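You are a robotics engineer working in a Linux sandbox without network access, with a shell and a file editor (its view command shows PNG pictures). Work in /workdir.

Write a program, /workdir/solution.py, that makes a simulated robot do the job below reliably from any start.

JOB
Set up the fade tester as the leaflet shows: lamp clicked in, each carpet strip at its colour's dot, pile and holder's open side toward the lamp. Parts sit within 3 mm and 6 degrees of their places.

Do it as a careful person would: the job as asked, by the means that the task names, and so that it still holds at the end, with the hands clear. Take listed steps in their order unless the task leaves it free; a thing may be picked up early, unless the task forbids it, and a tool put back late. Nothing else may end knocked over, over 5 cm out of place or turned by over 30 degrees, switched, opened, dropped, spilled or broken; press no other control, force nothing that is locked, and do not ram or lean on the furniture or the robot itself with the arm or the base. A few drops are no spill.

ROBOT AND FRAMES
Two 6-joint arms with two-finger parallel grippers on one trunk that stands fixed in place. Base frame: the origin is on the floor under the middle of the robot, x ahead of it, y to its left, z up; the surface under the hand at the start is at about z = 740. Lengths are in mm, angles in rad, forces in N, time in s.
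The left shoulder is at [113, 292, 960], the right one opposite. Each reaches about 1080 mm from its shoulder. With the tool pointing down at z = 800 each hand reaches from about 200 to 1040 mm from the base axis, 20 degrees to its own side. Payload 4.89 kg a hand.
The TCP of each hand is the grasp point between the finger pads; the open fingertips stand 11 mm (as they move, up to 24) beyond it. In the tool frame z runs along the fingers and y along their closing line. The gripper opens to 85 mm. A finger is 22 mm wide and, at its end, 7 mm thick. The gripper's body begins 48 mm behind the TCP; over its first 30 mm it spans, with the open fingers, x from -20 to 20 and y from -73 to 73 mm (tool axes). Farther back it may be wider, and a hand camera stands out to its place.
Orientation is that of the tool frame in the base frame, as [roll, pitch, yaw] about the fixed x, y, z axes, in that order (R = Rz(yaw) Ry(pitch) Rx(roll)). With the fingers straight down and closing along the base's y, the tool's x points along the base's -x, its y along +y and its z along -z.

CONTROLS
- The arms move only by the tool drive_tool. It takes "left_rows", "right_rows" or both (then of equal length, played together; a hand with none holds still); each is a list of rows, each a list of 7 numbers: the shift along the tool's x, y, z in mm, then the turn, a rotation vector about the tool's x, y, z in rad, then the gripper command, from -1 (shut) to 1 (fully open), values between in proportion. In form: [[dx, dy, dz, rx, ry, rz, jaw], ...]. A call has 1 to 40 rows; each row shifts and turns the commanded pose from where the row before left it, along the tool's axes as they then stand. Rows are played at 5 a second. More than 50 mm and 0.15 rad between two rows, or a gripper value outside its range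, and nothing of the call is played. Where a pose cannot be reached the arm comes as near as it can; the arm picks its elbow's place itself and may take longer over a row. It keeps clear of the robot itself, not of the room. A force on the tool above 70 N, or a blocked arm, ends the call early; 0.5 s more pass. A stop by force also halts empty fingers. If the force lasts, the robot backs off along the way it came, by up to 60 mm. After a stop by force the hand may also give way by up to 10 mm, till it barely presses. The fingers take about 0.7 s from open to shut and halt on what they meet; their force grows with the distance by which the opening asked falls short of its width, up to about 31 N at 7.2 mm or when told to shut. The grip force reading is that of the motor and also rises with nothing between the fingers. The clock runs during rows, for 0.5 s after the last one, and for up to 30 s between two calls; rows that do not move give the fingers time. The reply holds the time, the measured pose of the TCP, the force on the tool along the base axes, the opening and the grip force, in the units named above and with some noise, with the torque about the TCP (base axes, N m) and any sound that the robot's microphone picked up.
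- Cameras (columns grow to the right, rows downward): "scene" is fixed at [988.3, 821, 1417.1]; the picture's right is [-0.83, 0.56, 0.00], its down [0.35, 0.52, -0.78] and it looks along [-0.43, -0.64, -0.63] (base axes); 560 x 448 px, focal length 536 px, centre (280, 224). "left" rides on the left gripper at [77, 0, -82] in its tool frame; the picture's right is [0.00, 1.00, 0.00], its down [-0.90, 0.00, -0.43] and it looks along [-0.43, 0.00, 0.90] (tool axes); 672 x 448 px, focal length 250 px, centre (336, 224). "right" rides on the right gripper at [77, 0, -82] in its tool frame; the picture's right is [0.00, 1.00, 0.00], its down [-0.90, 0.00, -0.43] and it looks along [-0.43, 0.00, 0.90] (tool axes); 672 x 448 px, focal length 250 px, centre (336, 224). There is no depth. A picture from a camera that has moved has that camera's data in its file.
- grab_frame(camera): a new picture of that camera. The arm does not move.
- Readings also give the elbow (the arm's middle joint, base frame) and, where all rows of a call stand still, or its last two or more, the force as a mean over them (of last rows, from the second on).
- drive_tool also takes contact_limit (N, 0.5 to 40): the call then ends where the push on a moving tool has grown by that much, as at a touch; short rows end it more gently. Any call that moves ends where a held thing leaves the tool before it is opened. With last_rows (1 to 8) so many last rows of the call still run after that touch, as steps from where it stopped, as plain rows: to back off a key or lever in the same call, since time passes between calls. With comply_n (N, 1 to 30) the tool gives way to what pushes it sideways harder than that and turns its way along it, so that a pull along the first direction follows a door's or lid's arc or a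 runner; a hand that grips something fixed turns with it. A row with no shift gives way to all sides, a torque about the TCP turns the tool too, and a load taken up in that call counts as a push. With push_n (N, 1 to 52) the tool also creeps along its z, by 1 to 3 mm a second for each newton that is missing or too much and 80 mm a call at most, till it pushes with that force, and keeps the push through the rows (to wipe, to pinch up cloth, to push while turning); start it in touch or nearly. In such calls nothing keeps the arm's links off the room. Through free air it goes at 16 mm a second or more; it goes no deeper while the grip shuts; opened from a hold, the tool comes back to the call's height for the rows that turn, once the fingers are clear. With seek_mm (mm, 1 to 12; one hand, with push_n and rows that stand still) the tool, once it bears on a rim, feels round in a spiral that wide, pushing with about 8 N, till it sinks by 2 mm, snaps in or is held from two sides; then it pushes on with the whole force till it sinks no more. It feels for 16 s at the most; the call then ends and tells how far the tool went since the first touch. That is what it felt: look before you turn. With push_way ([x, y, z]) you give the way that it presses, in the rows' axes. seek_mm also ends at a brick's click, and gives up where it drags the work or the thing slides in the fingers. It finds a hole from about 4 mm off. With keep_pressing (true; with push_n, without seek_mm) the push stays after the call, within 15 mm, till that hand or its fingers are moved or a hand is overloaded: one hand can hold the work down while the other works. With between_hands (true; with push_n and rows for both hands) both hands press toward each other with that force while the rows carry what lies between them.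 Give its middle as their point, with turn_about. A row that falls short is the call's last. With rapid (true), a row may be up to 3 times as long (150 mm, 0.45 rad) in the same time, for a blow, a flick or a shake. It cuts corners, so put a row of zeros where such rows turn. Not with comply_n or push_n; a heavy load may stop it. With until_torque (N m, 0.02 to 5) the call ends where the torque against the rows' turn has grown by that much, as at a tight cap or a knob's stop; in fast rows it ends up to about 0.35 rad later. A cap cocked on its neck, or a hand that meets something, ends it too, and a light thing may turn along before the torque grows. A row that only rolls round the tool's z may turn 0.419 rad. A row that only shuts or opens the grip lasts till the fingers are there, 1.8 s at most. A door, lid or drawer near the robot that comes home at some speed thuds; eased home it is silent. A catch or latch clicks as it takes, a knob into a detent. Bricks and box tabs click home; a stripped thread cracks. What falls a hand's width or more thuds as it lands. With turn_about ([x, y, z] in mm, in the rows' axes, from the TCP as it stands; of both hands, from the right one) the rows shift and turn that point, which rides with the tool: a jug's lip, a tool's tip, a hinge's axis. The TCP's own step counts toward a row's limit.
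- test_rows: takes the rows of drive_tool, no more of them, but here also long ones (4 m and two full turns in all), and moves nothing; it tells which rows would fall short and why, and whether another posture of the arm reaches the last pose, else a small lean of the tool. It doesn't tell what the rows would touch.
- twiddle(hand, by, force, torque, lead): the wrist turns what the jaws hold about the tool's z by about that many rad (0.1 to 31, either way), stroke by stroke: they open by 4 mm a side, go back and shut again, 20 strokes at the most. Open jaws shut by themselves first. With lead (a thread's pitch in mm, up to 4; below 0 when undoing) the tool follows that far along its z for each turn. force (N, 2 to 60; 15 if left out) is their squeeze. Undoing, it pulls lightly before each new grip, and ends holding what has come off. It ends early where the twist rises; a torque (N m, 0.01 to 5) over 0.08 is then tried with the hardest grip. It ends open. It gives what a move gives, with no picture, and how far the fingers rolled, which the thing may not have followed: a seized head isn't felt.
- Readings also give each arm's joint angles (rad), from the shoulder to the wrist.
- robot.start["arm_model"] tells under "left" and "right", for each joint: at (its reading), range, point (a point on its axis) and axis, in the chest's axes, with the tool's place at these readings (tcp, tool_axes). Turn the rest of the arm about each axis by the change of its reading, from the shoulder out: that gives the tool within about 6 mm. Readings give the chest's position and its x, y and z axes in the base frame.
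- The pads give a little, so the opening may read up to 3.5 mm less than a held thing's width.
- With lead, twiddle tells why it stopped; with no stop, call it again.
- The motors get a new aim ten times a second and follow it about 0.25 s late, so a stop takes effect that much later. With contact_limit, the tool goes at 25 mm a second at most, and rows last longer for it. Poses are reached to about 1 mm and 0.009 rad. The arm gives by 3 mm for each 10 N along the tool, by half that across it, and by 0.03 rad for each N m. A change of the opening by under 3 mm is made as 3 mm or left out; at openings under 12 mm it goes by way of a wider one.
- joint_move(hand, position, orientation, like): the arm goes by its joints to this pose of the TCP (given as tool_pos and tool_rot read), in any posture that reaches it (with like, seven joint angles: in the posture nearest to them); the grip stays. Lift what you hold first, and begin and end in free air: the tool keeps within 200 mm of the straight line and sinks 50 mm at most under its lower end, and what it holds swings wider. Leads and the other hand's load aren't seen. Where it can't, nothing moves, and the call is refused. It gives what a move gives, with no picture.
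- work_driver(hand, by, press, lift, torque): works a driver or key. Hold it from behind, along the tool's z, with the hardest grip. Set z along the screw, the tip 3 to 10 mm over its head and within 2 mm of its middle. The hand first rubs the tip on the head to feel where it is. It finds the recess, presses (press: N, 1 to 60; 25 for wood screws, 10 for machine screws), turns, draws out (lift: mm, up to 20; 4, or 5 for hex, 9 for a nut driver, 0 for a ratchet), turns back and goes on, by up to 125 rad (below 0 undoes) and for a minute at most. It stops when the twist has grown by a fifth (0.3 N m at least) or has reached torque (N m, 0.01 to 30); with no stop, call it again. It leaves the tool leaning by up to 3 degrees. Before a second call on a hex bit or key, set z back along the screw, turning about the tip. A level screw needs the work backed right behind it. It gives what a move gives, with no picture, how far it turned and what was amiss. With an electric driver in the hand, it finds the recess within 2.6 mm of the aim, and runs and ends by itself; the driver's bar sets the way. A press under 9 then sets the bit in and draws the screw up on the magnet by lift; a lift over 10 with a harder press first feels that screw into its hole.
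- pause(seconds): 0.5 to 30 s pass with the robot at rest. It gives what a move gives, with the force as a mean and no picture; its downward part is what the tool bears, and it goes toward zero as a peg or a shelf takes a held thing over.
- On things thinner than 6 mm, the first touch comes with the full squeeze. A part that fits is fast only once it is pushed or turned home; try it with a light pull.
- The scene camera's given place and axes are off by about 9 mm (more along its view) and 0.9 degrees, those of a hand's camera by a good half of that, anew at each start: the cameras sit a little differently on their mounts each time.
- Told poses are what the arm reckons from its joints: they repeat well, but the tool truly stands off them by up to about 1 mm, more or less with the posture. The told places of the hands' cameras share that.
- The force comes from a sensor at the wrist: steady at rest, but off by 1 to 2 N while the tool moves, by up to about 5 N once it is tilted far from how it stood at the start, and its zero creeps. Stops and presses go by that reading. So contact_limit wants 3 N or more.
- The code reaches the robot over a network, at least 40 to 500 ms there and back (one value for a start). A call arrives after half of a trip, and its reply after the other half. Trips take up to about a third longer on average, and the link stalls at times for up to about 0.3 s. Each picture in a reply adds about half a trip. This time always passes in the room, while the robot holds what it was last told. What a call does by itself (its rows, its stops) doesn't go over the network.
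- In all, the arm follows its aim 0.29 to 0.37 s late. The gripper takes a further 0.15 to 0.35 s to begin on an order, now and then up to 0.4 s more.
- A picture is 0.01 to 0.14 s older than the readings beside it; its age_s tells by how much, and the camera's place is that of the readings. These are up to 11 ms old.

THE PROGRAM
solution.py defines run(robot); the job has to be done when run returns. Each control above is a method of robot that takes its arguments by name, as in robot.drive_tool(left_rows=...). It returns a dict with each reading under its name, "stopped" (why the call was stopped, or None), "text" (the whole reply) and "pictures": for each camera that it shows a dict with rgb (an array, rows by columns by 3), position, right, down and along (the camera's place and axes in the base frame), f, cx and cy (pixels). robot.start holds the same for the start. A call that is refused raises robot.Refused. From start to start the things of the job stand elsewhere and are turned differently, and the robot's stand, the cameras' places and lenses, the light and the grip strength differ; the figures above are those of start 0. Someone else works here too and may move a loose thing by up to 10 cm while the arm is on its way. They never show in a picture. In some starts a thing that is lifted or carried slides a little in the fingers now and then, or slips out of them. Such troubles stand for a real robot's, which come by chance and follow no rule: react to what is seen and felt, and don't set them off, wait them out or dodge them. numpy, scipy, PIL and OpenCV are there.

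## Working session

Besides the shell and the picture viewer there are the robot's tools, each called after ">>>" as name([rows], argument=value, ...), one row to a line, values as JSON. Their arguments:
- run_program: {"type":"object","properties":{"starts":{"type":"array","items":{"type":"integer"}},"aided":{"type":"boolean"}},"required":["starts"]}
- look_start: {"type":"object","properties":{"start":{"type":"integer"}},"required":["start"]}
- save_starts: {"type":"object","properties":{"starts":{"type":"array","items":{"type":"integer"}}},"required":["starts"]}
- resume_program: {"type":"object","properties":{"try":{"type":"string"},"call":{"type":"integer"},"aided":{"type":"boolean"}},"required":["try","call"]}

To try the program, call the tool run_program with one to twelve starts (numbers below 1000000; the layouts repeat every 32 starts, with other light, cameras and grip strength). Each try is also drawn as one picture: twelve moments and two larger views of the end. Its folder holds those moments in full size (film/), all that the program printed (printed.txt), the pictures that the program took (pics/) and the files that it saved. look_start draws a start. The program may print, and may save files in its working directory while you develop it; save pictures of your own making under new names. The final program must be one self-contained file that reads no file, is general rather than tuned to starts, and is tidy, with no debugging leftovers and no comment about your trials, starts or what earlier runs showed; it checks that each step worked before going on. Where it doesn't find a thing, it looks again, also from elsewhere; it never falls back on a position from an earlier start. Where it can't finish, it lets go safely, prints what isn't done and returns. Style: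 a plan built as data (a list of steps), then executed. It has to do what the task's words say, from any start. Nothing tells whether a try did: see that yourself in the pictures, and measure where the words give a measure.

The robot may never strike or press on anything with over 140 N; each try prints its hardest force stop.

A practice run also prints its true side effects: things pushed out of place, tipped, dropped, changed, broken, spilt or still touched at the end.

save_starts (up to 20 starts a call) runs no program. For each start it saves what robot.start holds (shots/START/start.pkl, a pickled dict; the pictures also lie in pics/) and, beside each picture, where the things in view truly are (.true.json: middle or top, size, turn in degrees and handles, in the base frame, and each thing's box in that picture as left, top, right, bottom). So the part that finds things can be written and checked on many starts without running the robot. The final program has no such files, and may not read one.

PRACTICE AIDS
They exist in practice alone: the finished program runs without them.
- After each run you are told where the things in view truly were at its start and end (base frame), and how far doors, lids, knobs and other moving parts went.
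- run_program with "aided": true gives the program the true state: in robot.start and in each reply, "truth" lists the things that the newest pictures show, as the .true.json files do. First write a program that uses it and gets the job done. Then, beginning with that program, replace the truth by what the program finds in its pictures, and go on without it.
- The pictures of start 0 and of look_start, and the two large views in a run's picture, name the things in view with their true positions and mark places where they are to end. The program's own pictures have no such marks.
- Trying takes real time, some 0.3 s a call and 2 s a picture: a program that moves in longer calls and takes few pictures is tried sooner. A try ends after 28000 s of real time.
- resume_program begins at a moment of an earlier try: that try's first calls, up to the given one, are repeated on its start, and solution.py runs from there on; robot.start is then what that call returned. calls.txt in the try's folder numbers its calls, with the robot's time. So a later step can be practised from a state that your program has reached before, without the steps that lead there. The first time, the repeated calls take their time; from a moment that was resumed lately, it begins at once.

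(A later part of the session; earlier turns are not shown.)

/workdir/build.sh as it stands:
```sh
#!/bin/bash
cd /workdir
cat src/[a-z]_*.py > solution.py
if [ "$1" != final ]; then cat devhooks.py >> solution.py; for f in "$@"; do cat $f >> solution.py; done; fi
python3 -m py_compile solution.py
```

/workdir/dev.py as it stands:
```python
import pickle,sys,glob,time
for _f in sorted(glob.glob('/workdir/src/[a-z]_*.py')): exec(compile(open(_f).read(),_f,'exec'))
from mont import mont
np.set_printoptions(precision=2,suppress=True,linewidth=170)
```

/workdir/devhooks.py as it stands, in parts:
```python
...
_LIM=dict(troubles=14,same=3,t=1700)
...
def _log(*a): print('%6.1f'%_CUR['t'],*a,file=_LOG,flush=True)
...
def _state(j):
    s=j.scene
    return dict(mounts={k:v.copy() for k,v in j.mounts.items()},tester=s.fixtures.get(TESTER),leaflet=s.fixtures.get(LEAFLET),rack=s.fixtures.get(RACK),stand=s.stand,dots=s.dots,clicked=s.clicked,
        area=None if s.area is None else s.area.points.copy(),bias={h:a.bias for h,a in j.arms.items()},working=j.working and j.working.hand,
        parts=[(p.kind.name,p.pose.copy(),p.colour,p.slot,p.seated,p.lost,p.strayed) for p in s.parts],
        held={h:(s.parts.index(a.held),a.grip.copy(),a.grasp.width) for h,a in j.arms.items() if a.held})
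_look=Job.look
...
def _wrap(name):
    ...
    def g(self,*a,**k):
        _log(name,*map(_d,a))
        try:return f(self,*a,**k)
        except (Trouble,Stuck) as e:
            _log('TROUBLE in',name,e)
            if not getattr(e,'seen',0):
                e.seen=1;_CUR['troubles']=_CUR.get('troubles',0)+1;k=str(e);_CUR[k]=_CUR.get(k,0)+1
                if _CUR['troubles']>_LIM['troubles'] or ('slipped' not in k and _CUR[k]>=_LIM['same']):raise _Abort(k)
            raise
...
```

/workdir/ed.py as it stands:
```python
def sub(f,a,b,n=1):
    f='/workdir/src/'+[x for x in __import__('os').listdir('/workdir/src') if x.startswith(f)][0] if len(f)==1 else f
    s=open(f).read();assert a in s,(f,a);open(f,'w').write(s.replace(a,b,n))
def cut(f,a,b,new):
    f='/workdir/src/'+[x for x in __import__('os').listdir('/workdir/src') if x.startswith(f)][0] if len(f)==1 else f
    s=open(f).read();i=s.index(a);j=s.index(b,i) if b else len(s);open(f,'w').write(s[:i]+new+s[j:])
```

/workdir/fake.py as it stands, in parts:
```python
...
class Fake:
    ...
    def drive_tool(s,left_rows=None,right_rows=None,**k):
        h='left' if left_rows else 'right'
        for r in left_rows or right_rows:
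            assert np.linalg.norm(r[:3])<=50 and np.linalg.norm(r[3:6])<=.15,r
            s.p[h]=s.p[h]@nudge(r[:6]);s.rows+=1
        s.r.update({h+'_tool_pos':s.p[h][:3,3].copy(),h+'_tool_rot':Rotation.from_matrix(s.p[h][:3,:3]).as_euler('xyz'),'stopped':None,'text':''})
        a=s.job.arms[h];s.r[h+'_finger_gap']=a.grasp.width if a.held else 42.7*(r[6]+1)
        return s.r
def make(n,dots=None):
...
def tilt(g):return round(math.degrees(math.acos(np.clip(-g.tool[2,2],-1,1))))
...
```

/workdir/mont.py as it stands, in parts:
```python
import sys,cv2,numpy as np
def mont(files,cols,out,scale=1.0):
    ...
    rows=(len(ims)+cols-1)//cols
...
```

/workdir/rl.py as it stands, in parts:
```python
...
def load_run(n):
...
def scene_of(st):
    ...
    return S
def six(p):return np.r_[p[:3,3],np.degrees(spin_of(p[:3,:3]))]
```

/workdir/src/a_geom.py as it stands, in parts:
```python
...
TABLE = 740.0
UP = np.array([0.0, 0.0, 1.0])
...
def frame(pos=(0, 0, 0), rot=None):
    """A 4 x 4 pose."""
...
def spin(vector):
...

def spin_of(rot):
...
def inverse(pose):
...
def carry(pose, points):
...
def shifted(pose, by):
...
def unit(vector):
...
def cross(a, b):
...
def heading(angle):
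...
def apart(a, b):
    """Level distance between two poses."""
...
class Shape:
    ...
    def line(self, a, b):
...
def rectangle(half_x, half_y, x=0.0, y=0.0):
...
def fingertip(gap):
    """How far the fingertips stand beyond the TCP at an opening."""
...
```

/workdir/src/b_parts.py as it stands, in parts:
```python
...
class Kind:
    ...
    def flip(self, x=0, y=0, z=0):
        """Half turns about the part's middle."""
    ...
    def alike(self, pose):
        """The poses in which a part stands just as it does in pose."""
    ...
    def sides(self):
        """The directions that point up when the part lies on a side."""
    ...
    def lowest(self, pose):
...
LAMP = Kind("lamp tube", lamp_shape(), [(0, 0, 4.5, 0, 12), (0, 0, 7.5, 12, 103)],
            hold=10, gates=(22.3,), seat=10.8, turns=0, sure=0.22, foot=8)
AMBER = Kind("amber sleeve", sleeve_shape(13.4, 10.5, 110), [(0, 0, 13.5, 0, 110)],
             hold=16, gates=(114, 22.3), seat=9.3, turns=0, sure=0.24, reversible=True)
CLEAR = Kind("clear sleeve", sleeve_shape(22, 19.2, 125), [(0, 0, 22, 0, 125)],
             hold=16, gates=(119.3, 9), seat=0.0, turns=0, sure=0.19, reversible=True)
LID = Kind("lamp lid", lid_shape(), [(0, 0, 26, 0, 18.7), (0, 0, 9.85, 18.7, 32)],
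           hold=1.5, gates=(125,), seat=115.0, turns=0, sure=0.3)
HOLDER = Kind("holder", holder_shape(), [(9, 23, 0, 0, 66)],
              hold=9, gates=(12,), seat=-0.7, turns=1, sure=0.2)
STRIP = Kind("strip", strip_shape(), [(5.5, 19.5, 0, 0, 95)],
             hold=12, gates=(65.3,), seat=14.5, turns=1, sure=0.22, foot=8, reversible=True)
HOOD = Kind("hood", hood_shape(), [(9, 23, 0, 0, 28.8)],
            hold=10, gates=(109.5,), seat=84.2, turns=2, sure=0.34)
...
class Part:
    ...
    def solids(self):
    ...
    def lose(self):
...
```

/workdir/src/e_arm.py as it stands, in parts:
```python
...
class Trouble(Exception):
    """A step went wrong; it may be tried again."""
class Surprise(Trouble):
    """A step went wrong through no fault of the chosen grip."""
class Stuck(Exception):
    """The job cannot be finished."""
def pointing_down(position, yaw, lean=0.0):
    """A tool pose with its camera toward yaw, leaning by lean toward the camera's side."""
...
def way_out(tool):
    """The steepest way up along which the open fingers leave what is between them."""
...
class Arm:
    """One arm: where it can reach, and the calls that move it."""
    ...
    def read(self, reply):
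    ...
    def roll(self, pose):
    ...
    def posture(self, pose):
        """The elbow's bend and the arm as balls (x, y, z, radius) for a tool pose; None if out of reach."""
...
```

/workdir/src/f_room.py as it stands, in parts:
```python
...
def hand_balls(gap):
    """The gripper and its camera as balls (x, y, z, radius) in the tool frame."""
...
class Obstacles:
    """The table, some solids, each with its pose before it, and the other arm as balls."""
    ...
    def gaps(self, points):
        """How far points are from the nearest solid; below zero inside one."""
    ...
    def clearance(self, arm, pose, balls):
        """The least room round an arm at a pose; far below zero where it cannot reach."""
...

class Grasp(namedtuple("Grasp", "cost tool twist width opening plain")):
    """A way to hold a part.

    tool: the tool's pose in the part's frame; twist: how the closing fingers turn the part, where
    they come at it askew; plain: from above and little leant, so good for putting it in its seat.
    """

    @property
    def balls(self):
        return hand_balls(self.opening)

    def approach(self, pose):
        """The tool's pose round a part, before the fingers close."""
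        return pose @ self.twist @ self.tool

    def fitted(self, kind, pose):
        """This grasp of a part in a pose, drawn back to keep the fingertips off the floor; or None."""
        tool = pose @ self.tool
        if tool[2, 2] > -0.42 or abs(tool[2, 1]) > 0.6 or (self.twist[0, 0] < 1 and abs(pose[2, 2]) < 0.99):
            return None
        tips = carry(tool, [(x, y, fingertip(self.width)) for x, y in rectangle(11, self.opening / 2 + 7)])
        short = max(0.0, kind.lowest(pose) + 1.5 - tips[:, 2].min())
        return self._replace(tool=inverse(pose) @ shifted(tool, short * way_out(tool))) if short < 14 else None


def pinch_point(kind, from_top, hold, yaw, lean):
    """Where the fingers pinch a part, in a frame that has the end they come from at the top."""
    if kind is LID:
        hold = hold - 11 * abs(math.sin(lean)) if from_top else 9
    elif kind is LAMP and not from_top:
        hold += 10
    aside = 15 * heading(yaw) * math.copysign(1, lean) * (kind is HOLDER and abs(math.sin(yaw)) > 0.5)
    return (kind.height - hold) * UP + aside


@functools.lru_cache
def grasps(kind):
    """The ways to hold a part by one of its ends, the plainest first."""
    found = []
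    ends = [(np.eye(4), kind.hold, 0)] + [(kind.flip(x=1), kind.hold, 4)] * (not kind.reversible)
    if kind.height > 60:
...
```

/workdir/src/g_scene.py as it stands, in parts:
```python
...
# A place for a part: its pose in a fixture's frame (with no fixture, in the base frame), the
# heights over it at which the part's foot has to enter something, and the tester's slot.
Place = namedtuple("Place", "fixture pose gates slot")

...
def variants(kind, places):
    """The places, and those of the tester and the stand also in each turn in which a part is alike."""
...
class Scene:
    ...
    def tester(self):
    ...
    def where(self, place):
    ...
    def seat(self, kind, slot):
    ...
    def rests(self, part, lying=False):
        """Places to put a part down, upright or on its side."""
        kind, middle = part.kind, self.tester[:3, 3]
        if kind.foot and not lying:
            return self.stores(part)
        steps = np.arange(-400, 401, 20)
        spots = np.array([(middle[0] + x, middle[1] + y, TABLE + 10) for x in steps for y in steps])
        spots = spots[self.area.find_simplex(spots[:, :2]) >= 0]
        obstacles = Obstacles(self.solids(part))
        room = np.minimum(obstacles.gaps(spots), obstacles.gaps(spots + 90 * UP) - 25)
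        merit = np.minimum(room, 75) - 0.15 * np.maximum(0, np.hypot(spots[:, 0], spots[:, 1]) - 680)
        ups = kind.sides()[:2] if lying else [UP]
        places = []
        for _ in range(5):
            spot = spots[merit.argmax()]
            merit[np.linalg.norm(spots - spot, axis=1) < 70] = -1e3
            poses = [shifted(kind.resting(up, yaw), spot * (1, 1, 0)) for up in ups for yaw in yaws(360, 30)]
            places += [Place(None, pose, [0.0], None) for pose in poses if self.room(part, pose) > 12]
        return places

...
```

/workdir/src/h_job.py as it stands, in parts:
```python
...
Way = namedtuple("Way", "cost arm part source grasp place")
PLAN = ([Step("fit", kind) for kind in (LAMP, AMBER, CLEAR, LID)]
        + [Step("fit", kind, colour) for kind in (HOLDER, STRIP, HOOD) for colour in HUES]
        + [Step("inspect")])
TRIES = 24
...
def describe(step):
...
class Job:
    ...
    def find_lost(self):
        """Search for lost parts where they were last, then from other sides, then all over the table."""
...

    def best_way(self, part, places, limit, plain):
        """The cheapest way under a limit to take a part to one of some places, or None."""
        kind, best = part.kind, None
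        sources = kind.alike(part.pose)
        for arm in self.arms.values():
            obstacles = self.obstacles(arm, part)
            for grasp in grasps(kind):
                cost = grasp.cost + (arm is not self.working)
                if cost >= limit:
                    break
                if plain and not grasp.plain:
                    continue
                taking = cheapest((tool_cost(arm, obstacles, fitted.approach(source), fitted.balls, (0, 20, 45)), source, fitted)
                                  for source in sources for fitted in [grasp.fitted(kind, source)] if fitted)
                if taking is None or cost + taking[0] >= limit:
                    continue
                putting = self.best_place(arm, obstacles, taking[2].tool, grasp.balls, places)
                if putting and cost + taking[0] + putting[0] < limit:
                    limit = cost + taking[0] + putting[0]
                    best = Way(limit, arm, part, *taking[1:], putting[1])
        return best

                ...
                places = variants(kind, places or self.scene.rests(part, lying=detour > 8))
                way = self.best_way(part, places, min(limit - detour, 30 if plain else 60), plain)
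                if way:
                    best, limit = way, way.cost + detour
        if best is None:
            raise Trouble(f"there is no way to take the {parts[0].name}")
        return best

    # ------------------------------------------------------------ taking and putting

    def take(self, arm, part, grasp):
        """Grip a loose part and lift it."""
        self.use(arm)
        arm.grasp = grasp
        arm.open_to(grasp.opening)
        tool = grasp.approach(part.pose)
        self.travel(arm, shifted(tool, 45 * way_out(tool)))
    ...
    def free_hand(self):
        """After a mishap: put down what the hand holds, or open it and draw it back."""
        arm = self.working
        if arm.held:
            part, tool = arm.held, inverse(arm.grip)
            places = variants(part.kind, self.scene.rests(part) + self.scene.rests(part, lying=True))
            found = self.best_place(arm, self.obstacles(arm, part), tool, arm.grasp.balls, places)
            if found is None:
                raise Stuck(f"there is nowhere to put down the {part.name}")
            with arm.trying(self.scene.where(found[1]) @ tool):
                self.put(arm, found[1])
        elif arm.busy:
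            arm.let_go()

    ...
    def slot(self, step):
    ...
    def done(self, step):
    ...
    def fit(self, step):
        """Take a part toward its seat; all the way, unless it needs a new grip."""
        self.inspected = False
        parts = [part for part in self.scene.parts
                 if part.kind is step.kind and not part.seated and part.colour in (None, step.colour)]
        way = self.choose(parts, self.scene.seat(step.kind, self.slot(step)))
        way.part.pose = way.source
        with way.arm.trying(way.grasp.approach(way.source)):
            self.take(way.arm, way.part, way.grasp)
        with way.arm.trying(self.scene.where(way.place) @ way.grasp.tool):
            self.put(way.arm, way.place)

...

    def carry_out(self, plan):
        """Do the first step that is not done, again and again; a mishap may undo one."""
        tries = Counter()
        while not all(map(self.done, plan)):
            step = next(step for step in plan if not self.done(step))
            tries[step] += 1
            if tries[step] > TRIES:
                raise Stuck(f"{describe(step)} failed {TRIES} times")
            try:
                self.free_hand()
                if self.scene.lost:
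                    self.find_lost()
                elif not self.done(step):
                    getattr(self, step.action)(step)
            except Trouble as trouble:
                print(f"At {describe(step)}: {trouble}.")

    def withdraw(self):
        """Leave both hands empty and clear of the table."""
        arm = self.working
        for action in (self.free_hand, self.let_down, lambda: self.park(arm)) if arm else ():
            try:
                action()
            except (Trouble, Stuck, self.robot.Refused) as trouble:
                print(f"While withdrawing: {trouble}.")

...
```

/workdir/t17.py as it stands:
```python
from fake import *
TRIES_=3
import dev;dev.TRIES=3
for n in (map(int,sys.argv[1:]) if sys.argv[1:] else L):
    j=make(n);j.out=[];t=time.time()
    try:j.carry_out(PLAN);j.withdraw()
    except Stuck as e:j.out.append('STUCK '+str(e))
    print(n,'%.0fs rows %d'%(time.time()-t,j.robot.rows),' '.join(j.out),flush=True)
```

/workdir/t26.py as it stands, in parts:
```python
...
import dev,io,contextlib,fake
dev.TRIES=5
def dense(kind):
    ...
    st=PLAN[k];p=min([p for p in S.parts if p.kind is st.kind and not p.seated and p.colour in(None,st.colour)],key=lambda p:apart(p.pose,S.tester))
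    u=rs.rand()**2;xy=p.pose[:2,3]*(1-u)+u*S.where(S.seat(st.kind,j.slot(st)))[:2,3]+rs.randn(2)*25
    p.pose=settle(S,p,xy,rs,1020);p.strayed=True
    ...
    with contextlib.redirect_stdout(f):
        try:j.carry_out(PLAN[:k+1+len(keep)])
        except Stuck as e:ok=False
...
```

```bash
cd /workdir; cp -r src src_015
cat > e4.py <<'E'
from ed import *
cut('f','class Grasp(',None,'''class Grasp(namedtuple("Grasp", "cost tool twist width opening plain")):
    """A way to hold a part.

    tool: the tool's pose in the part's frame; twist: how the closing fingers turn the part, where
    they come at it askew; plain: from above and little leant, so good for putting it in its seat.
    """

    @property
    def balls(self):
        return hand_balls(self.opening)

    def approach(self, pose):
        """The tool's pose round a part, before the fingers close."""
        return pose @ self.twist @ self.tool

    def fitted(self, kind, pose):
        """This grasp of a part in a pose, drawn back to keep the fingertips off the floor; or None."""
        tool = pose @ self.tool
        if tool[2, 2] > -0.42 or abs(tool[2, 1]) > 0.6:
            return None
        tips = carry(tool, [(x, y, fingertip(self.width)) for x, y in rectangle(11, self.opening / 2 + 7)])
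        short = max(0.0, kind.lowest(pose) + 1.5 - tips[:, 2].min())
        return self._replace(tool=inverse(pose) @ shifted(tool, short * way_out(tool))) if short < 14 else None


def pinch_point(kind, from_top, hold, yaw, lean):
    """Where the fingers pinch a part, in a frame that has the end they come from at the top."""
    if kind is LID:
        hold = hold - 11 * abs(math.sin(lean)) if from_top else 9
    elif kind is LAMP and not from_top:
        hold += 10
    aside = 15 * heading(yaw) * math.copysign(1, lean) * (kind is HOLDER and abs(math.sin(yaw)) > 0.5)
    return (kind.height - hold) * UP + aside


@functools.lru_cache
def grasps(kind):
    """The ways to hold a part squarely by one of its ends, the plainest first."""
    found = []
    ends = [(np.eye(4), kind.hold, 0)] + [(kind.flip(x=1), kind.hold, 4)] * (not kind.reversible)
    if kind.height > 60:
        ends += [(end, hold + 22, cost + 5) for end, hold, cost in ends]
    for (end, hold, end_cost), degrees in itertools.product(ends, [*range(-90, 91, 10), -55, -45, 45, 55]):
        from_top, lean = end[2, 2] > 0, math.radians(degrees)
        half_x, half_y, radius = kind.solids[-1 if from_top or kind is LAMP else 0][:3]
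        closings = [(0, 2 * (half_y + radius), 0)] + [(math.pi, 2 * half_y, 3)] * (kind.turns == 1)
        closings += [(yaw, 2 * half_x, 4) for yaw in (math.pi / 2, -math.pi / 2) if not kind.round]
        for yaw, width, closing_cost in closings:
            pinch = pinch_point(kind, from_top, hold, yaw, lean)
            tool = end @ pointing_down(pinch, yaw, lean) @ frame((0, 0, 9 - fingertip(width)))
            plain = end_cost == 0 and abs(degrees) <= (60 if kind is LAMP else 40)
            cost = end_cost + closing_cost + abs(degrees) / 5 + 0.5 * (degrees < 0)
            found += [Grasp(cost + extra, tool, np.eye(4), width, round(width + margin), plain)
                      for margin, extra in ((20, 0), (11, 3))]
    return sorted(found, key=lambda grasp: grasp.cost)


def crowding(room):
    return sum(weight * max(0.0, gap - room) for gap, weight in ((1, 6), (3, 2), (12, 0.35), (40, 0.03)))


def tool_cost(arm, obstacles, tool, balls, rises, least=-3.0):
    """How awkward it is to go down to a tool pose; infinite where there is less room than least."""
    if tool[2, 2] > -0.3:
        return math.inf
    room, out = 1e3, way_out(tool)
    for rise in rises:
        room = min(room, obstacles.clearance(arm, shifted(tool, rise * out), balls))
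        if room < least:
            return math.inf
    stretch = max(0.0, 0.6 - arm.posture(tool)[0])
    failures = sum(np.linalg.norm(each[:3, 3] - tool[:3, 3]) < 15 and np.trace(each[:3, :3].T @ tool[:3, :3]) > 2.92
                   for each in arm.shunned)
    return crowding(room) + 10 * failures + 0.3 * abs(arm.roll(tool)) + 6 * stretch + 10 * abs(tool[2, 1])


def cheapest(options):
    """Of entries that begin with a cost, the one with the least, or None if none is finite."""
    return min((entry for entry in options if entry[0] < math.inf), key=lambda entry: entry[0], default=None)


def evolve(weigh, size):
    """Search size numbers from -1 to 1 for those that weigh least.

    weigh gives an entry that begins with a cost. The best entries with a finite one are returned.
    """
    random = np.random.default_rng(size)
    best, tries = [], random.uniform(-1, 1, (600, size))
    for spread in (0.3, 0.3, 0.2, 0.2, 0.1, 0.1, 0.05, 0):
        found = best + [(weigh(numbers), numbers) for numbers in tries]
        best = sorted((each for each in found if each[0][0] < math.inf), key=lambda each: each[0][0])[:10]
        tries = [np.clip(numbers + spread * random.normal(size=size) * (random.random(size) < 0.5), -1, 1)
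                 for _, numbers in best for _ in range(10)]
    return [entry for entry, _ in best]


def makeshift_grasps(arm, obstacles, part):
    """Grasps anywhere on a part, and a little askew, for a spot that is too tight or too far for others."""
    kind, pose, own = part.kind, part.pose, Obstacles(part.solids)
    up = pose[2, :3]

    def own_room(tool, gap, rises=(0,)):
        balls = hand_balls(gap)
        points = np.vstack([carry(shifted(tool, rise * way_out(tool)), balls[:, :3]) for rise in rises])
        return (own.gaps(points) - np.tile(balls[:, 3], len(rises))).min()

    def weigh(solid, axis, numbers):
        *where, side, lean, roll, swing, margin, depth = numbers
        halves = np.array([solid[0], solid[1], (solid[4] - solid[3]) / 2])
        across = heading(math.pi * side) if solid[2] else np.eye(3)[axis] * math.copysign(1, side)
        width, depth = 2 * (halves[axis] + solid[2]), 8 + 4 * depth
        pinch = where * np.maximum(halves - 4, 0) * (np.arange(3) != axis) + (solid[3] + halves[2]) * UP
        if abs(across @ up) > 0.8 or (kind is HOLDER and axis == 0 and abs(pinch[1]) < 14 < pinch[2]):
            return math.inf, None
        down = unit((across @ up) * across - up)
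        along = spin(1.25 * lean * across) @ down
        tool = frame(pinch + (depth - fingertip(width)) * along, np.column_stack([cross(across, along), across, along]))
        askew = 0.45 * (swing * down + roll * cross(across, down))
        cost = 8 + 4 * abs(lean) + 8 * abs(swing) + 16 * abs(roll) + max(0.0, 9 - depth)
        grasp = Grasp(cost, tool, frame(pinch, spin(askew)) @ frame(-pinch), width, round(width + 20 + 12 * margin), False)
        near = grasp.approach(pose)
        cost += tool_cost(arm, obstacles, near, np.vstack([grasp.balls, hand_balls(width)]), (0, 20, 45), -60)
        if cost == math.inf:
            return cost, None
        squeeze = min(own_room(near, grasp.opening, (0, 12, 25)) - 2, own_room(pose @ tool, width + 12) + 1)
        return cost + crowding(squeeze) - crowding(6), grasp if squeeze > -1 else None

    found = []
    for solid in kind.solids[kind is LAMP:]:
        for axis in [0] if solid[2] else range(2 if kind.height > 50 else 3):
            found += evolve(functools.partial(weigh, solid, axis), 9)[:4]
    return [grasp for _, grasp in found if grasp]
''')
cut('h','    def best_way(','    # ------------------------------------------------------------ taking','''    def square_ways(self, part):
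        """The ways to take a part squarely, the cheapest first; they lead to no place yet."""
        kind, ways = part.kind, []
        sources = kind.alike(part.pose)
        for arm in self.arms.values():
            obstacles = self.obstacles(arm, part)
            for grasp in grasps(kind):
                options = [(tool_cost(arm, obstacles, fitted.approach(source), fitted.balls, (0, 20, 45)), source, fitted)
                           for source in sources for fitted in [grasp.fitted(kind, source)] if fitted]
                if cheapest(options):
                    cost, source, fitted = cheapest(options)
                    ways.append(Way(cost + grasp.cost + (arm is not self.working), arm, part, source, fitted, None))
        return ways

    def makeshift_ways(self, part):
        ways = []
        for arm in self.arms.values():
            obstacles = self.obstacles(arm, part)
            for grasp in makeshift_grasps(arm, obstacles, part):
                cost = tool_cost(arm, obstacles, grasp.approach(part.pose), grasp.balls, (0, 20, 45))
                ways.append(Way(cost + grasp.cost, arm, part, part.pose, grasp, None))
        return ways

    def best_way(self, ways, places, limit):
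        """The cheapest of some ways of taking a part that leads on to one of some places, under a limit."""
        best = None
        for way in sorted(ways, key=lambda way: way.cost):
            if way.cost >= limit:
                break
            found = self.best_place(way.arm, way.part, way.grasp.tool, way.grasp.balls, places)
            if found and way.cost + found[0] < limit:
                limit = way.cost + found[0]
                best = way._replace(cost=limit, place=found[1])
        return best

    def best_place(self, arm, part, tool, balls, places):
        obstacles = self.obstacles(arm, part)
        return cheapest((tool_cost(arm, obstacles, self.scene.where(place) @ tool, balls,
                                   (0, 20, 45, place.gates[0] + 28, place.gates[0] + 53)), place)
                        for place in variants(part.kind, places))

    def choose(self, parts, seat):
        """The best way to seat one of some parts, or else to put one down where it can be gripped anew."""
        ways = [way for part in parts for way in self.square_ways(part)]
        best = self.best_way([way for way in ways if way.grasp.plain], [seat], 30)
        for detour, lying, makeshift in ((8, False, False), (12, False, True), (30, True, False)):
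            for part in parts:
                limit = (best.cost if best else 95) - detour
                if limit > (12 if makeshift else 6):
                    ways += self.makeshift_ways(part) if makeshift else []
                    way = self.best_way([way for way in ways if way.part is part], self.scene.rests(part, lying), limit)
                    best = way._replace(cost=way.cost + detour) if way else best
        if best is None:
            raise Trouble(f"there is no way to take the {parts[0].name}")
        return best

''')
sub('h','''            places = variants(part.kind, self.scene.rests(part) + self.scene.rests(part, lying=True))
            found = self.best_place(arm, self.obstacles(arm, part), tool, arm.grasp.balls, places)
''','''            places = self.scene.rests(part) + self.scene.rests(part, lying=True)
            found = self.best_place(arm, part, tool, arm.grasp.balls, places)
''')
sub('g',"ups = kind.sides()[:2] if lying else [UP]","ups = kind.sides() + [-UP] * (kind.height < 50) if lying else [UP]")
E
python3 e4.py; cat > t28.py <<'E'
from rl import *
import fake
D,R,view=load_run('15/12');S=scene_of(D['end'])
j=fake.make(12);j.scene=S;j.out=[]
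p=[p for p in S.parts if p.kind is HOLDER and not p.seated][0]
t=time.time();W=j.makeshift_ways(p);print(time.time()-t)
for w in W:
    a=w.grasp.approach(p.pose);print(w.arm.hand,'%.1f %.1f'%(w.cost,w.grasp.cost),w.grasp.width,w.grasp.opening,a[:3,2],a[:3,1],six(w.grasp.twist)[3:],carry(w.grasp.tool,(0,0,fingertip(w.grasp.width))),round(j.obstacles(w.arm,p).clearance(w.arm,a,w.grasp.balls),1),round(w.arm.posture(a)[0],2))
t=time.time();j.carry_out(PLAN);print(j.out,time.time()-t)
E
python3 t28.py
```

```text
3.10224986076355
left 21.0 15.0 18.0 37 [ 0.54 -0.51 -0.67] [ 0.67  0.74 -0.02] [ 0.    1.41 -8.34] [ 0.   13.01 56.51] 4.1 0.29
left 21.1 15.3 18.0 38 [ 0.52 -0.53 -0.67] [ 0.71  0.71 -0.01] [  0.     0.54 -11.27] [ 0.   12.96 56.5 ] 5.1 0.26
left 21.1 15.2 18.0 37 [ 0.53 -0.51 -0.67] [ 0.68  0.73 -0.02] [ 0.    1.41 -9.02] [ 0.   13.01 56.51] 4.7 0.28
left 21.2 15.7 18.0 38 [ 0.52 -0.52 -0.68] [ 0.71  0.71 -0.  ] [  0.     0.23 -11.28] [ 0.   13.4  56.22] 5.4 0.26
right inf 18.8 18.0 39 [ 0.67 -0.1  -0.74] [0.19 0.98 0.04] [ 0.   -2.29 22.7 ] [ 0.   12.39 54.62] -13.8 0.31
right inf 18.1 18.0 42 [ 0.67 -0.12 -0.73] [0.19 0.98 0.02] [ 0.   -1.09 22.57] [ 0.   10.13 55.09] -14.7 0.27
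right inf 19.5 18.0 36 [ 0.67 -0.1  -0.74] [0.22 0.97 0.07] [ 0.   -4.27 21.03] [ 0.   12.47 51.3 ] -14.2 0.32
right inf 19.8 18.0 36 [ 0.67 -0.1  -0.73] [0.25 0.96 0.09] [ 0.   -5.53 19.4 ] [ 0.   12.02 51.61] -13.7 0.32
right inf 32.4 46.0 66 [ 0.63  0.02 -0.77] [ 0.54 -0.72  0.43] [-25.78   0.   -18.22] [ 2.75  0.   55.11] -9.3 0.25
right inf 32.5 46.0 65 [ 0.63  0.01 -0.77] [ 0.54 -0.73  0.43] [-25.78   0.   -18.42] [ 2.55  0.   55.11] -9.3 0.25
right inf 32.2 46.0 65 [ 0.62  0.02 -0.78] [ 0.54 -0.73  0.41] [-24.93   0.   -18.36] [ 2.69  0.   55.38] -9.6 0.23
right inf 32.4 46.0 67 [ 0.64  0.02 -0.77] [ 0.53 -0.73  0.43] [-25.78   0.   -19.  ] [ 3.1  0.  53.7] -10.4 0.27
['hold:l48nX>STAGE', 'hold:l', 'stri:l', 'stri:l', 'stri:l', 'stri:l', 'hood:l', 'hood:l', 'hood:l', 'hood:l', 'views4'] 11.054505825042725
```

```bash
cd /workdir; cat > t29.py <<'E'
# rerun saved MC cases
from fake import *
import dev,io,contextlib,fake
dev.TRIES=7
def setup(n,k,i,pose):
    j=make(n);j.out=[];S=j.scene
    for st in PLAN[:k]:
        sl=j.slot(st);p=min([p for p in S.parts if p.kind is st.kind and not p.seated and p.colour in(None,st.colour)],key=lambda p:apart(p.pose,S.tester));p.pose=S.where(S.seat(st.kind,sl));p.seated,p.slot=True,sl
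    p=S.parts[i];p.pose=pose.copy();p.strayed=True
    return j,p
if __name__=='__main__':
  for c,(ok,n,k,i,pose) in enumerate(pickle.load(open(sys.argv[1],'rb'))):
    if ok and 'all' not in sys.argv:continue
    j,p=setup(n,k,i,pose);S=j.scene
    last=max(x for x,s in enumerate(PLAN) if s.kind is p.kind);t=time.time();f=io.StringIO();ok=True
    with contextlib.redirect_stdout(f):
        try:j.carry_out(PLAN[:last+1])
        except Stuck as e:ok=False
    rel=carry(inverse(S.tester),carry(pose,p.kind.centre))
    print(c,'ok  ' if ok else 'FAIL',n,k,'%-12s'%p.kind.name,'up',pose[2,:3].round(2),'low %.0f r %.0f'%(p.kind.lowest(pose)-TABLE+0,np.hypot(*rel[:2])),'%.0fs'%(time.time()-t),' '.join(o for o in j.out)[:90],f.getvalue().split('\n')[0].split(':')[-1][:40],flush=True)
E
export OMP_NUM_THREADS=1; timeout 560 python3 t29.py mc_1.pkl > o1.txt 2>&1 & OMP_NUM_THREADS=1 timeout 560 python3 t29.py mc_2.pkl > o2.txt 2>&1; wait; cat o1.txt o2.txt
```

```text
0 ok   23 6 holder       up [0.99 0.06 0.12] low 0 r 242 9s hold:l hold:l83X>STAGE hold:l55>STAGE hold:l 
4 ok   7 11 strip        up [ 0.92 -0.39  0.01] low 0 r 134 7s stri:r86X>STAGE stri:r40 
7 ok   11 11 strip        up [ 0.61 -0.   -0.79] low 44 r 59 12s stri:r155nX>STAGE stri:r30n>STAGE stri:r 
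8 FAIL 1 7 holder       up [-1. -0. -0.] low 0 r 305 52s hold:l56X>STAGE hold:l93X>STAGE hold:l93X>STAGE hold:l93X>STAGE hold:l93X>STAGE hold:l93X> 
11 ok   21 8 strip        up [0.   0.95 0.33] low 28 r 104 14s stri:l70nX>STAGE stri:r40nt stri:l stri:l10 stri:l 
15 ok   12 7 holder       up [-0.  1. -0.] low 0 r 344 3s hold:l134nX>STAGE hold:r30n 
25 ok   0 8 strip        up [-0.81  0.56  0.17] low 0 r 131 9s stri:l114X>STAGE stri:l45>STAGE stri:l stri:l stri:l stri:l 
26 ok   21 14 hood         up [ 1. -0.  0.] low 44 r 81 15s hood:r hood:r90X>STAGE hood:l30 
33 ok   13 6 holder       up [ 0. -1. -0.] low 0 r 300 10s hold:l hold:l110nX>STAGE hold:r40n>STAGE hold:r 
47 ok   17 6 holder       up [ 0.56  0.41 -0.72] low -0 r 119 19s hold:l hold:r159nX>STAGE hold:l30n>STAGE hold:l 
49 ok   19 9 strip        up [ 0. -1.  0.] low 44 r 41 12s stri:l80nX>STAGE stri:r40n>STAGE stri:l stri:l stri:l 
51 ok   22 10 strip        up [ 0. -1. -0.] low 8 r 254 5s stri:l106nX>STAGE stri:r40nt stri:l 
55 ok   6 11 strip        up [ 0.78  0.62 -0.03] low 7 r 154 14s stri:l88nX>STAGE stri:r40nt 
3 ok   19 8 strip        up [ 0.04 -0.99  0.14] low 0 r 112 13s stri:r86nXt>STAGE stri:l40nt stri:l stri:l stri:l 
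7 ok   23 5 holder       up [-0.25  0.97 -0.  ] low -0 r 157 11s hold:l hold:l10>STAGE hold:l hold:l91nX>STAGE hold:l55n>STAGE hold:l 
8 ok   19 11 strip        up [ 0.61 -0.8   0.  ] low 0 r 191 14s stri:l93nX>STAGE stri:r40n>STAGE stri:l 
34 ok   23 11 strip        up [0.35 0.94 0.  ] low 44 r 81 6s stri:l89nX>STAGE stri:r40nt 
38 ok   23 12 hood         up [ 1. -0. -0.] low 0 r 139 14s hood:l hood:l hood:l hood:l41Xt>STAGE hood:l 
39 ok   10 10 strip        up [-0.45  0.89  0.  ] low 0 r 143 6s stri:l82nX>STAGE stri:r40nt stri:l 
42 ok   0 10 strip        up [-0. -1.  0.] low 44 r 40 8s stri:l99nX>STAGE stri:l45n>STAGE stri:l stri:l 
43 ok   3 13 hood         up [ 0.42 -0.    0.91] low 0 r 131 14s hood:r hood:r hood:r27X>STAGE hood:r 
50 FAIL 9 12 hood         up [-1. -0.  0.] low 0 r 133 102s hood:r hood:r hood:r hood:l150Xt>STAGE hood:l180>STAGE hood:l180>STAGE hood:l180>STAGE hoo 
56 FAIL 3 15 hood         up [-1. -0. -0.] low 44 r 63 78s   there is no way to take the hood.
```

```bash
cd /workdir; cat > t30.py <<'E'
from t29 import *
ok,n,k,i,pose=pickle.load(open(sys.argv[1],'rb'))[int(sys.argv[2])]
j,p=setup(n,k,i,pose);S=j.scene
def six(p):return np.r_[p[:3,3],np.degrees(spin_of(p[:3,:3]))]
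print('tester',S.tester[:3,3])
for it in range(int(sys.argv[3])):
    st=next(s for s in PLAN if not j.done(s))
    W=j.square_ways(p);print('mid',p.middle,'up',p.pose[2,:3],'z',p.pose[:3,2],'room %.0f'%S.room(p,p.pose),'square',[(w.arm.hand[0],tilt(w.grasp),w.grasp.width,round(w.cost)) for w in sorted(W,key=lambda w:w.cost)[:8]])
    print(' rests',sorted({tuple(q.pose[:2,3].round()) for q in S.rests(p)}))
    j.fit(st);print(j.out[-1])
E
python3 t30.py mc_1.pkl 8 3
```

```text
tester [742.5 -31.  783.7]
mid [1026.7    78.95  749.  ] up [-1. -0. -0.] z [-0.66 -0.75 -0.  ] room 35 square []
 rests [(np.float64(462.0), np.float64(-151.0)), (np.float64(562.0), np.float64(9.0)), (np.float64(642.0), np.float64(-211.0)), (np.float64(682.0), np.float64(-331.0)), (np.float64(742.0), np.float64(-371.0))]
hold:l56X>STAGE
mid [562.5   9.  749. ] up [-1.  0.  0.] z [ 0.87 -0.5   0.  ] room 43 square [('l', 130, 46, 17), ('l', 135, 46, 18), ('l', 125, 46, 18), ('r', 130, 46, 19), ('r', 135, 46, 19), ('l', 120, 46, 19), ('r', 140, 46, 19), ('l', 70, 46, 19)]
 rests [(np.float64(462.0), np.float64(-151.0)), (np.float64(562.0), np.float64(9.0)), (np.float64(642.0), np.float64(-211.0)), (np.float64(682.0), np.float64(-331.0)), (np.float64(742.0), np.float64(-371.0))]
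hold:l93X>STAGE
mid [562.5   9.  749. ] up [-1.  0. -0.] z [ 0.87 -0.5  -0.  ] room 43 square [('l', 130, 46, 17), ('l', 135, 46, 18), ('l', 125, 46, 18), ('r', 130, 46, 19), ('r', 135, 46, 19), ('l', 120, 46, 19), ('r', 140, 46, 19), ('l', 70, 46, 19)]
 rests [(np.float64(462.0), np.float64(-151.0)), (np.float64(562.0), np.float64(9.0)), (np.float64(642.0), np.float64(-211.0)), (np.float64(682.0), np.float64(-331.0)), (np.float64(742.0), np.float64(-371.0))]
hold:l93X>STAGE
```

```bash
cd /workdir; cat > e5.py <<'E'
from ed import *
sub('g','''# heights over it at which the part's foot has to enter something, and the tester's slot.
Place = namedtuple("Place", "fixture pose gates slot")''','''# heights over it at which the part's foot has to enter something, the tester's slot, and how
# awkward it is to take the part from there again.
Place = namedtuple("Place", "fixture pose gates slot cost", defaults=(None, 0.0))''')
sub('h','''        return cheapest((tool_cost(arm, obstacles, self.scene.where(place) @ tool, balls,
                                   (0, 20, 45, place.gates[0] + 28, place.gates[0] + 53)), place)
                        for place in variants(part.kind, places))
''','''        return cheapest((place.cost + tool_cost(arm, obstacles, self.scene.where(place) @ tool, balls,
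                                                (0, 20, 45, place.gates[0] + 28, place.gates[0] + 53)), place)
                        for place in variants(part.kind, places))

    def rests(self, part, lying):
        """Places to put a part down. On its side it had best lie so that it can be taken by its top."""
        places = self.scene.rests(part, lying)
        if not lying:
            return places
        kind, obstacles = part.kind, {arm: self.obstacles(arm, part) for arm in self.arms.values()}
        onward = [grasp for grasp in grasps(kind) if abs(grasp.tool[2, 2] + 0.7) < 0.01 and grasp.cost < 14]
        costs = [min([30.0] + [tool_cost(arm, obstacles[arm], fitted.approach(pose), fitted.balls, (0, 45))
                               for pose in kind.alike(place.pose) for grasp in onward
                               for fitted in [grasp.fitted(kind, pose)] if fitted for arm in obstacles])
                 for place in places]
        return [place._replace(cost=cost) for place, cost in zip(places, costs)]
''')
sub('h','self.scene.rests(part, lying), limit)','self.rests(part, lying), limit)')
sub('h','places = self.scene.rests(part) + self.scene.rests(part, lying=True)','places = self.rests(part, False) + self.rests(part, True)')
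sub('h','(best.cost if best else 95)','(best.cost if best else 125)')
sub('h','(30, True, False)','(25, True, False)')
sub('h','''        parts = [part for part in self.scene.parts
                 if part.kind is step.kind and not part.seated and part.colour in (None, step.colour)]
        way = self.choose(parts, self.scene.seat(step.kind, self.slot(step)))
''','''        parts = [part for part in self.scene.parts
                 if part.kind is step.kind and not part.seated and part.colour in (None, step.colour)]
        way = self.choose(parts, self.scene.seat(step.kind, self.slot(step)))
''')
cut('h','    def carry_out(','    def withdraw(','''    def carry_out(self, plan):
        """Do the first step that is not done, again and again; a mishap may undo one.

        The four parts of a kind may go in in any order, so one that has failed waits for the others.
        """
        tries, failures = Counter(), Counter()
        while not all(map(self.done, plan)):
            left = [step for step in plan if not self.done(step)]
            step = min((step for step in left if step.kind is left[0].kind), key=failures.__getitem__)
            tries[step] += 1
            if tries[step] > TRIES:
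                raise Stuck(f"{describe(step)} failed {TRIES} times")
            try:
                self.free_hand()
                if self.scene.lost:
                    self.find_lost()
                elif not self.done(step):
                    getattr(self, step.action)(step)
            except Trouble as trouble:
                failures[step] += not isinstance(trouble, Surprise)
                print(f"At {describe(step)}: {trouble}.")

''')
E
python3 e5.py; python3 - <<'E'
import re
s=open('/workdir/t26.py').read()
s=s.replace("dev.TRIES=5","dev.TRIES=6").replace("j.carry_out(PLAN[:k+1+len(keep)])","j.carry_out(PLAN[:max(x for x,s in enumerate(PLAN) if s.kind is p.kind)+1])").replace("u=rs.rand()**2","u=rs.rand()**3").replace("[:70]","[:100]")
open('/workdir/t26.py','w').write(s)
E
export OMP_NUM_THREADS=1; python3 t30.py mc_1.pkl 8 3 | grep -v rests | cut -c1-200 & python3 t30.py mc_2.pkl 50 6 | grep -v rests | cut -c1-200; wait
```

```text
tester [742.5 -31.  783.7]
mid [1026.7    78.95  749.  ] up [-1. -0. -0.] z [-0.66 -0.75 -0.  ] room 35 square []
hold:l56X>STAGE
mid [ 462.5 -151.   749. ] up [-1.  0.  0.] z [ 0.87 -0.5   0.  ] room 20 square [('r', 30, 46, 14), ('r', 50, 46, 15), ('r', 40, 46, 15), ('l', 55, 46, 15), ('r', 45, 46, 15), ('r', 55, 46, 16), ('r'
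hold:r30>STAGE
mid [562.5   9.  773. ] up [-0.  0.  1.] z [ 0. -0.  1.] room 59 square [('l', 0, 46, 2), ('r', 0, 46, 3), ('l', 10, 46, 4), ('l', 10, 46, 4), ('l', 0, 46, 4), ('r', 0, 18, 4), ('r', 0, 18, 4), ('l', 
hold:l
tester [707.5  14.  783.7]
mid [ 676.79 -115.35  749.  ] up [-1. -0.  0.] z [ 1.   -0.08  0.  ] room 5 square []
hood:r
mid [ 676.79 -115.35  749.  ] up [-1. -0.  0.] z [ 1.   -0.08  0.  ] room 5 square []
hood:r
mid [ 676.79 -115.35  749.  ] up [-1. -0.  0.] z [ 1.   -0.08  0.  ] room 5 square []
hood:r
mid [ 676.79 -115.35  749.  ] up [-1. -0.  0.] z [ 1.   -0.08  0.  ] room 5 square []
hood:l150Xt>STAGE
mid [447.5  14.  754.4] up [-0.  0. -1.] z [-0. -0. -1.] room 79 square [('l', 180, 46, 5), ('r', 180, 46, 6), ('l', 170, 46, 7), ('l', 170, 46, 7), ('l', 180, 46, 8), ('r', 170, 46, 8), ('r', 170, 46
hood:l160n>STAGE
mid [447.5  14.  763. ] up [-0.  1. -0.] z [-0.5   0.87 -0.  ] room 73 square [('l', 30, 18, 12), ('l', 30, 18, 12), ('r', 30, 18, 12), ('r', 30, 18, 12), ('l', 40, 18, 14), ('l', 40, 18, 14), ('r', 4
hood:l30nt
```

```bash
cd /workdir; python3 - <<'E'
from ed import *
sub('h','return [place._replace(cost=cost) for place, cost in zip(places, costs)]','''return [place._replace(cost=cost + 0.2 * (carry(place.pose, kind.centre)[2] - TABLE))
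                for place, cost in zip(places, costs)]''')
E
cat > x_drop.py <<'E'


# ---- dev: forced drops
import random as _rnd
_SEED=0;_ONLY=None;_P=1.0;_ROWS=13
_DROP={}
_LIM.update(troubles=45,same=4,t=4000)
_mv=Arm.move
def _mv2(self,*wps,**k):
    by=_sys._getframe(1).f_code.co_name;p=self.held
    if 'rs' not in _DROP:_DROP['rs']=_rnd.Random(_SEED+int(self.robot.start['left_tool_pos'][0]*10))
    if p and by=='travel' and not getattr(p,'dropped',0) and not p.strayed and (_ONLY is None or p.kind.name in _ONLY):
      p.dropped=1
      if _DROP['rs'].random()<_P:
        poses=[]
        for a,b in zip((self.aim,*wps),wps):poses+=self.line(a,b,45.)
        n=_DROP['rs'].randrange(max(1,min(_ROWS,len(poses)-1)));some=(poses+poses[-1:]*4)[:n+3]
        steps=[inverse(a)@b for a,b in zip([self.aim]+some,some)]
        rows=[[*map(float,s[:3,3]),*map(float,spin_of(s[:3,:3])),self.jaw if i<n else min(1.,(self.gap+14)/42.7-1)] for i,s in enumerate(steps)]
        reply=self.robot.drive_tool(**{self.hand+'_rows':rows});self.jaw=rows[-1][-1];self.on_reply(reply);self.aim=self.pose.copy()
        _log('   FORCED DROP',p.name,p.middle);self.held=None;p.lose()
        raise Surprise(f"the {p.name} slipped out of the fingers")
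    return _mv(self,*wps,**k)
Arm.move=_mv2
_gf=Job.look
def _gf2(self,arm):
    g=self.robot.grab_frame
    class _R:
        def grab_frame(s,**k):
            r=g(**k);_DROP['truth']=r.get('truth');return r
    rb=self.robot;self.robot=_R()
    try:v=_look(self,arm)
    finally:self.robot=rb
    v.index=len(_REC);_CUR['n']+=1
    _VIEWS.append(v if len(_VIEWS)<16 else None);_REC.append(dict(told=v.told,hand=arm.hand,tool=arm.pose.copy(),gap=arm.gap,by=_sys._getframe(1).f_code.co_name,state=_state(self),t=_CUR['t'],call=_CUR['n'],truth=_DROP['truth']));_log('look',v.index,arm.hand,_REC[-1]['by'],'call',_CUR['n'])
    return v
Job.look=_gf2
E
cat > x_a.py <<'E'
PLAN=[s for s in PLAN if s.kind in (HOLDER,STRIP,HOOD,None)]
E
cat > x_b.py <<'E'
PLAN=[s for s in PLAN if s.kind in (LAMP,AMBER,CLEAR,LID)]
E
sed -i "s/if _CUR\['troubles'\]>_LIM\['troubles'\] or ('slipped' not in k and _CUR\[k\]>=_LIM\['same'\])/if _CUR['troubles']>_LIM['troubles'] or ('slipped' not in k and _CUR[k]>=_LIM['same']+3*('no way' in k))/" devhooks.py
./build.sh; export OMP_NUM_THREADS=1; (nice python3 t17.py > o17.txt 2>&1; nice python3 t26.py 3 100 > mc3.txt 2>&1) > /dev/null 2>&1 &
sleep 1
```

```text
(no output)
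```

>>> run_program(starts=[12], aided=true)

```text
start 12: the program ran to its end; ended at 852 s after 379 calls; force stops 0; side effects: none; picture: runs/016_start12/film.png
truly, at the start (base frame, mm): strip holder middle [782.0, 286.0, 773.0], turned -35.0 degrees; red fade strip middle [774.0, 179.0, 795.0], turned -138.0 degrees; black hood middle [507.0, 87.0, 754.0], turned -105.0 degrees; strip holder middle [860.0, 245.0, 773.0], turned -87.0 degrees; blue fade strip middle [696.0, 264.0, 795.0], turned -138.0 degrees; black hood middle [369.0, -72.0, 754.0], turned -92.0 degrees; strip holder middle [903.0, 131.0, 773.0], turned -131.0 degrees; green fade strip middle [814.0, 136.0, 795.0], turned -138.0 degrees; black hood middle [668.0, -191.0, 754.0], turned -118.0 degrees; strip holder middle [1040.0, -48.0, 773.0], turned -34.0 degrees; yellow fade strip middle [735.0, 221.0, 795.0], turned -138.0 degrees; black hood middle [592.0, -268.0, 754.0], turned 58.0 degrees; amber filter sleeve middle [628.0, -117.0, 795.0], turned -158.0 degrees; clear filter sleeve middle [487.0, -113.0, 802.0], turned -89.0 degrees; lamp lid middle [421.0, -16.0, 756.0], turned 172.0 degrees; lamp tube middle [556.0, -66.0, 800.0], turned -137.0 degrees
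truly, at the end (base frame, mm): strip holder middle [768.0, 4.0, 816.0], turned -90.0 degrees; red fade strip middle [768.0, 4.0, 846.0], turned -91.0 degrees; black hood middle [768.0, 3.0, 882.0], turned -91.0 degrees; strip holder middle [640.0, 3.0, 816.0], turned 90.0 degrees; blue fade strip middle [704.0, 67.0, 846.0], turned 0.0 degrees; black hood middle [705.0, -61.0, 882.0], turned 180.0 degrees; strip holder middle [704.0, 68.0, 816.0], turned 0.0 degrees; green fade strip middle [640.0, 3.0, 846.0], turned 90.0 degrees; black hood middle [704.0, 67.0, 882.0], turned 180.0 degrees; strip holder middle [704.0, -61.0, 816.0], turned 180.0 degrees; yellow fade strip middle [705.0, -61.0, 846.0], turned 180.0 degrees; black hood middle [639.0, 2.0, 882.0], turned 90.0 degrees; amber filter sleeve middle [703.0, 3.0, 848.0], turned -158.0 degrees; clear filter sleeve middle [703.0, 4.0, 845.0], turned -88.0 degrees; lamp lid middle [704.0, 4.0, 914.0], turned 150.0 degrees; lamp tube middle [704.0, 4.0, 846.0], turned -137.0 degrees
The fade tester is set up.
```

```bash
cd /workdir; cut -c1-220 o17.txt; cat mc3.txt | wc -l; ./build.sh x_drop.py x_a.py
```

```text
0 18s rows 1197 lamp:r ambe:r clea:r lamp:r hold:l hold:l hold:l hold:l stri:l stri:l stri:l stri:l hood:l hood:l hood:l hood:l views4
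1 16s rows 1316 lamp:r ambe:r clea:r lamp:r hold:l hold:l hold:l40n hold:l30>STAGE hold:l stri:l stri:l stri:l stri:l hood:l hood:l hood:l hood:r views4
2 15s rows 1113 lamp:r ambe:r clea:r lamp:r hold:r hold:r hold:r10 hold:l40 stri:r stri:r stri:r stri:r hood:r hood:r hood:r hood:r views4
3 16s rows 1261 lamp:r ambe:r clea:r lamp:r hold:l hold:l hold:l hold:l10 stri:l stri:l stri:l stri:l hood:l hood:l hood:l hood:r views4
4 17s rows 1234 lamp:r ambe:r clea:r lamp:r hold:l hold:l hold:l hold:l stri:l stri:l stri:l stri:l hood:l hood:l hood:l hood:l views4
5 17s rows 1216 lamp:r ambe:r clea:r lamp:r hold:l hold:l hold:l20 hold:l20 stri:l stri:l stri:l stri:l hood:l hood:l hood:l hood:l views4
6 16s rows 1325 lamp:r ambe:r clea:r lamp:r hold:l hold:l hold:l hold:l40n stri:l stri:l stri:l stri:l hood:l hood:l hood:l hood:l views4
7 19s rows 1197 lamp:r ambe:r clea:r lamp:r hold:r hold:r hold:r10>STAGE hold:r hold:r20n>STAGE hold:r stri:r stri:r stri:r stri:r hood:r hood:r hood:r hood:r views4
8 19s rows 1238 lamp:r ambe:r clea:r lamp:r hold:l hold:l hold:l hold:l40>STAGE hold:l stri:l stri:l stri:l stri:l hood:l hood:l hood:l hood:l views4
9 17s rows 1377 lamp:r ambe:r clea:r lamp:r hold:l hold:l hold:l10>STAGE hold:r hold:l10>STAGE hold:l stri:l stri:l stri:l stri:l hood:l hood:l hood:l hood:l views4
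10 17s rows 1317 lamp:r ambe:r clea:r lamp:r hold:l10 hold:l hold:l hold:l stri:l stri:l stri:l stri:l hood:l hood:l hood:l hood:l views4
11 18s rows 1131 lamp:r ambe:r clea:r lamp:r hold:r hold:r hold:r hold:r10n>STAGE hold:r stri:r stri:r stri:r stri:r hood:r hood:r hood:r hood:r views4
12 23s rows 1418 lamp:r ambe:r clea:r lamp:r hold:l hold:l hold:l>STAGE hold:r hold:l46nX>STAGE hold:l stri:l stri:l stri:l stri:l hood:l hood:l hood:l hood:l views4
13 17s rows 1163 lamp:r ambe:r clea:r lamp:r hold:l hold:l hold:l hold:l30 stri:l stri:l stri:l stri:l hood:l hood:l hood:l hood:l views4
14 17s rows 1276 lamp:r ambe:r clea:r lamp:r hold:l hold:l hold:l hold:l30>STAGE hold:l stri:l stri:l stri:l stri:l hood:l hood:l hood:l hood:l views4
15 19s rows 1154 lamp:r ambe:r clea:r lamp:r hold:l hold:l hold:l hold:l stri:l stri:l stri:l stri:l hood:l hood:l hood:l hood:l views4
16 18s rows 1343 lamp:r ambe:r clea:r lamp:r hold:l hold:l hold:l>STAGE hold:r hold:l30n stri:l stri:l stri:l stri:l hood:l hood:l hood:l hood:l views4
17 18s rows 1281 lamp:r ambe:r clea:r lamp:r hold:l hold:l hold:l20 hold:l10n>STAGE hold:l stri:l stri:l stri:l stri:l hood:l hood:l hood:l hood:l views4
18 20s rows 1321 lamp:r ambe:r clea:l10 lamp:l hold:l hold:l hold:l hold:l>STAGE hold:l stri:l stri:l stri:l stri:l hood:l hood:l hood:l hood:l views4
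19 19s rows 1352 lamp:r ambe:r clea:r lamp:r hold:l hold:l hold:l20 hold:l10>STAGE hold:l stri:l stri:l stri:l stri:l hood:l hood:l hood:l hood:l views4
20 16s rows 1069 lamp:r ambe:r clea:r lamp:r hold:r hold:r10 hold:r10 hold:r20 stri:r stri:r stri:r stri:r hood:r hood:r hood:r hood:r views4
21 22s rows 1281 lamp:r ambe:r clea:r lamp:r hold:l hold:l hold:l hold:l20>STAGE hold:l stri:l stri:l stri:l10 stri:l hood:l hood:l hood:l hood:l views4
22 18s rows 995 lamp:r ambe:r clea:r lamp:r hold:l hold:l hold:l10 hold:l20 stri:l stri:l stri:l10 stri:l hood:l hood:l hood:l hood:l views4
23 17s rows 1223 lamp:r ambe:l clea:l10 lamp:l hold:l hold:l hold:l hold:l10>STAGE hold:l stri:l10 stri:l stri:l20 stri:l hood:l hood:l hood:l hood:l views4
100
```

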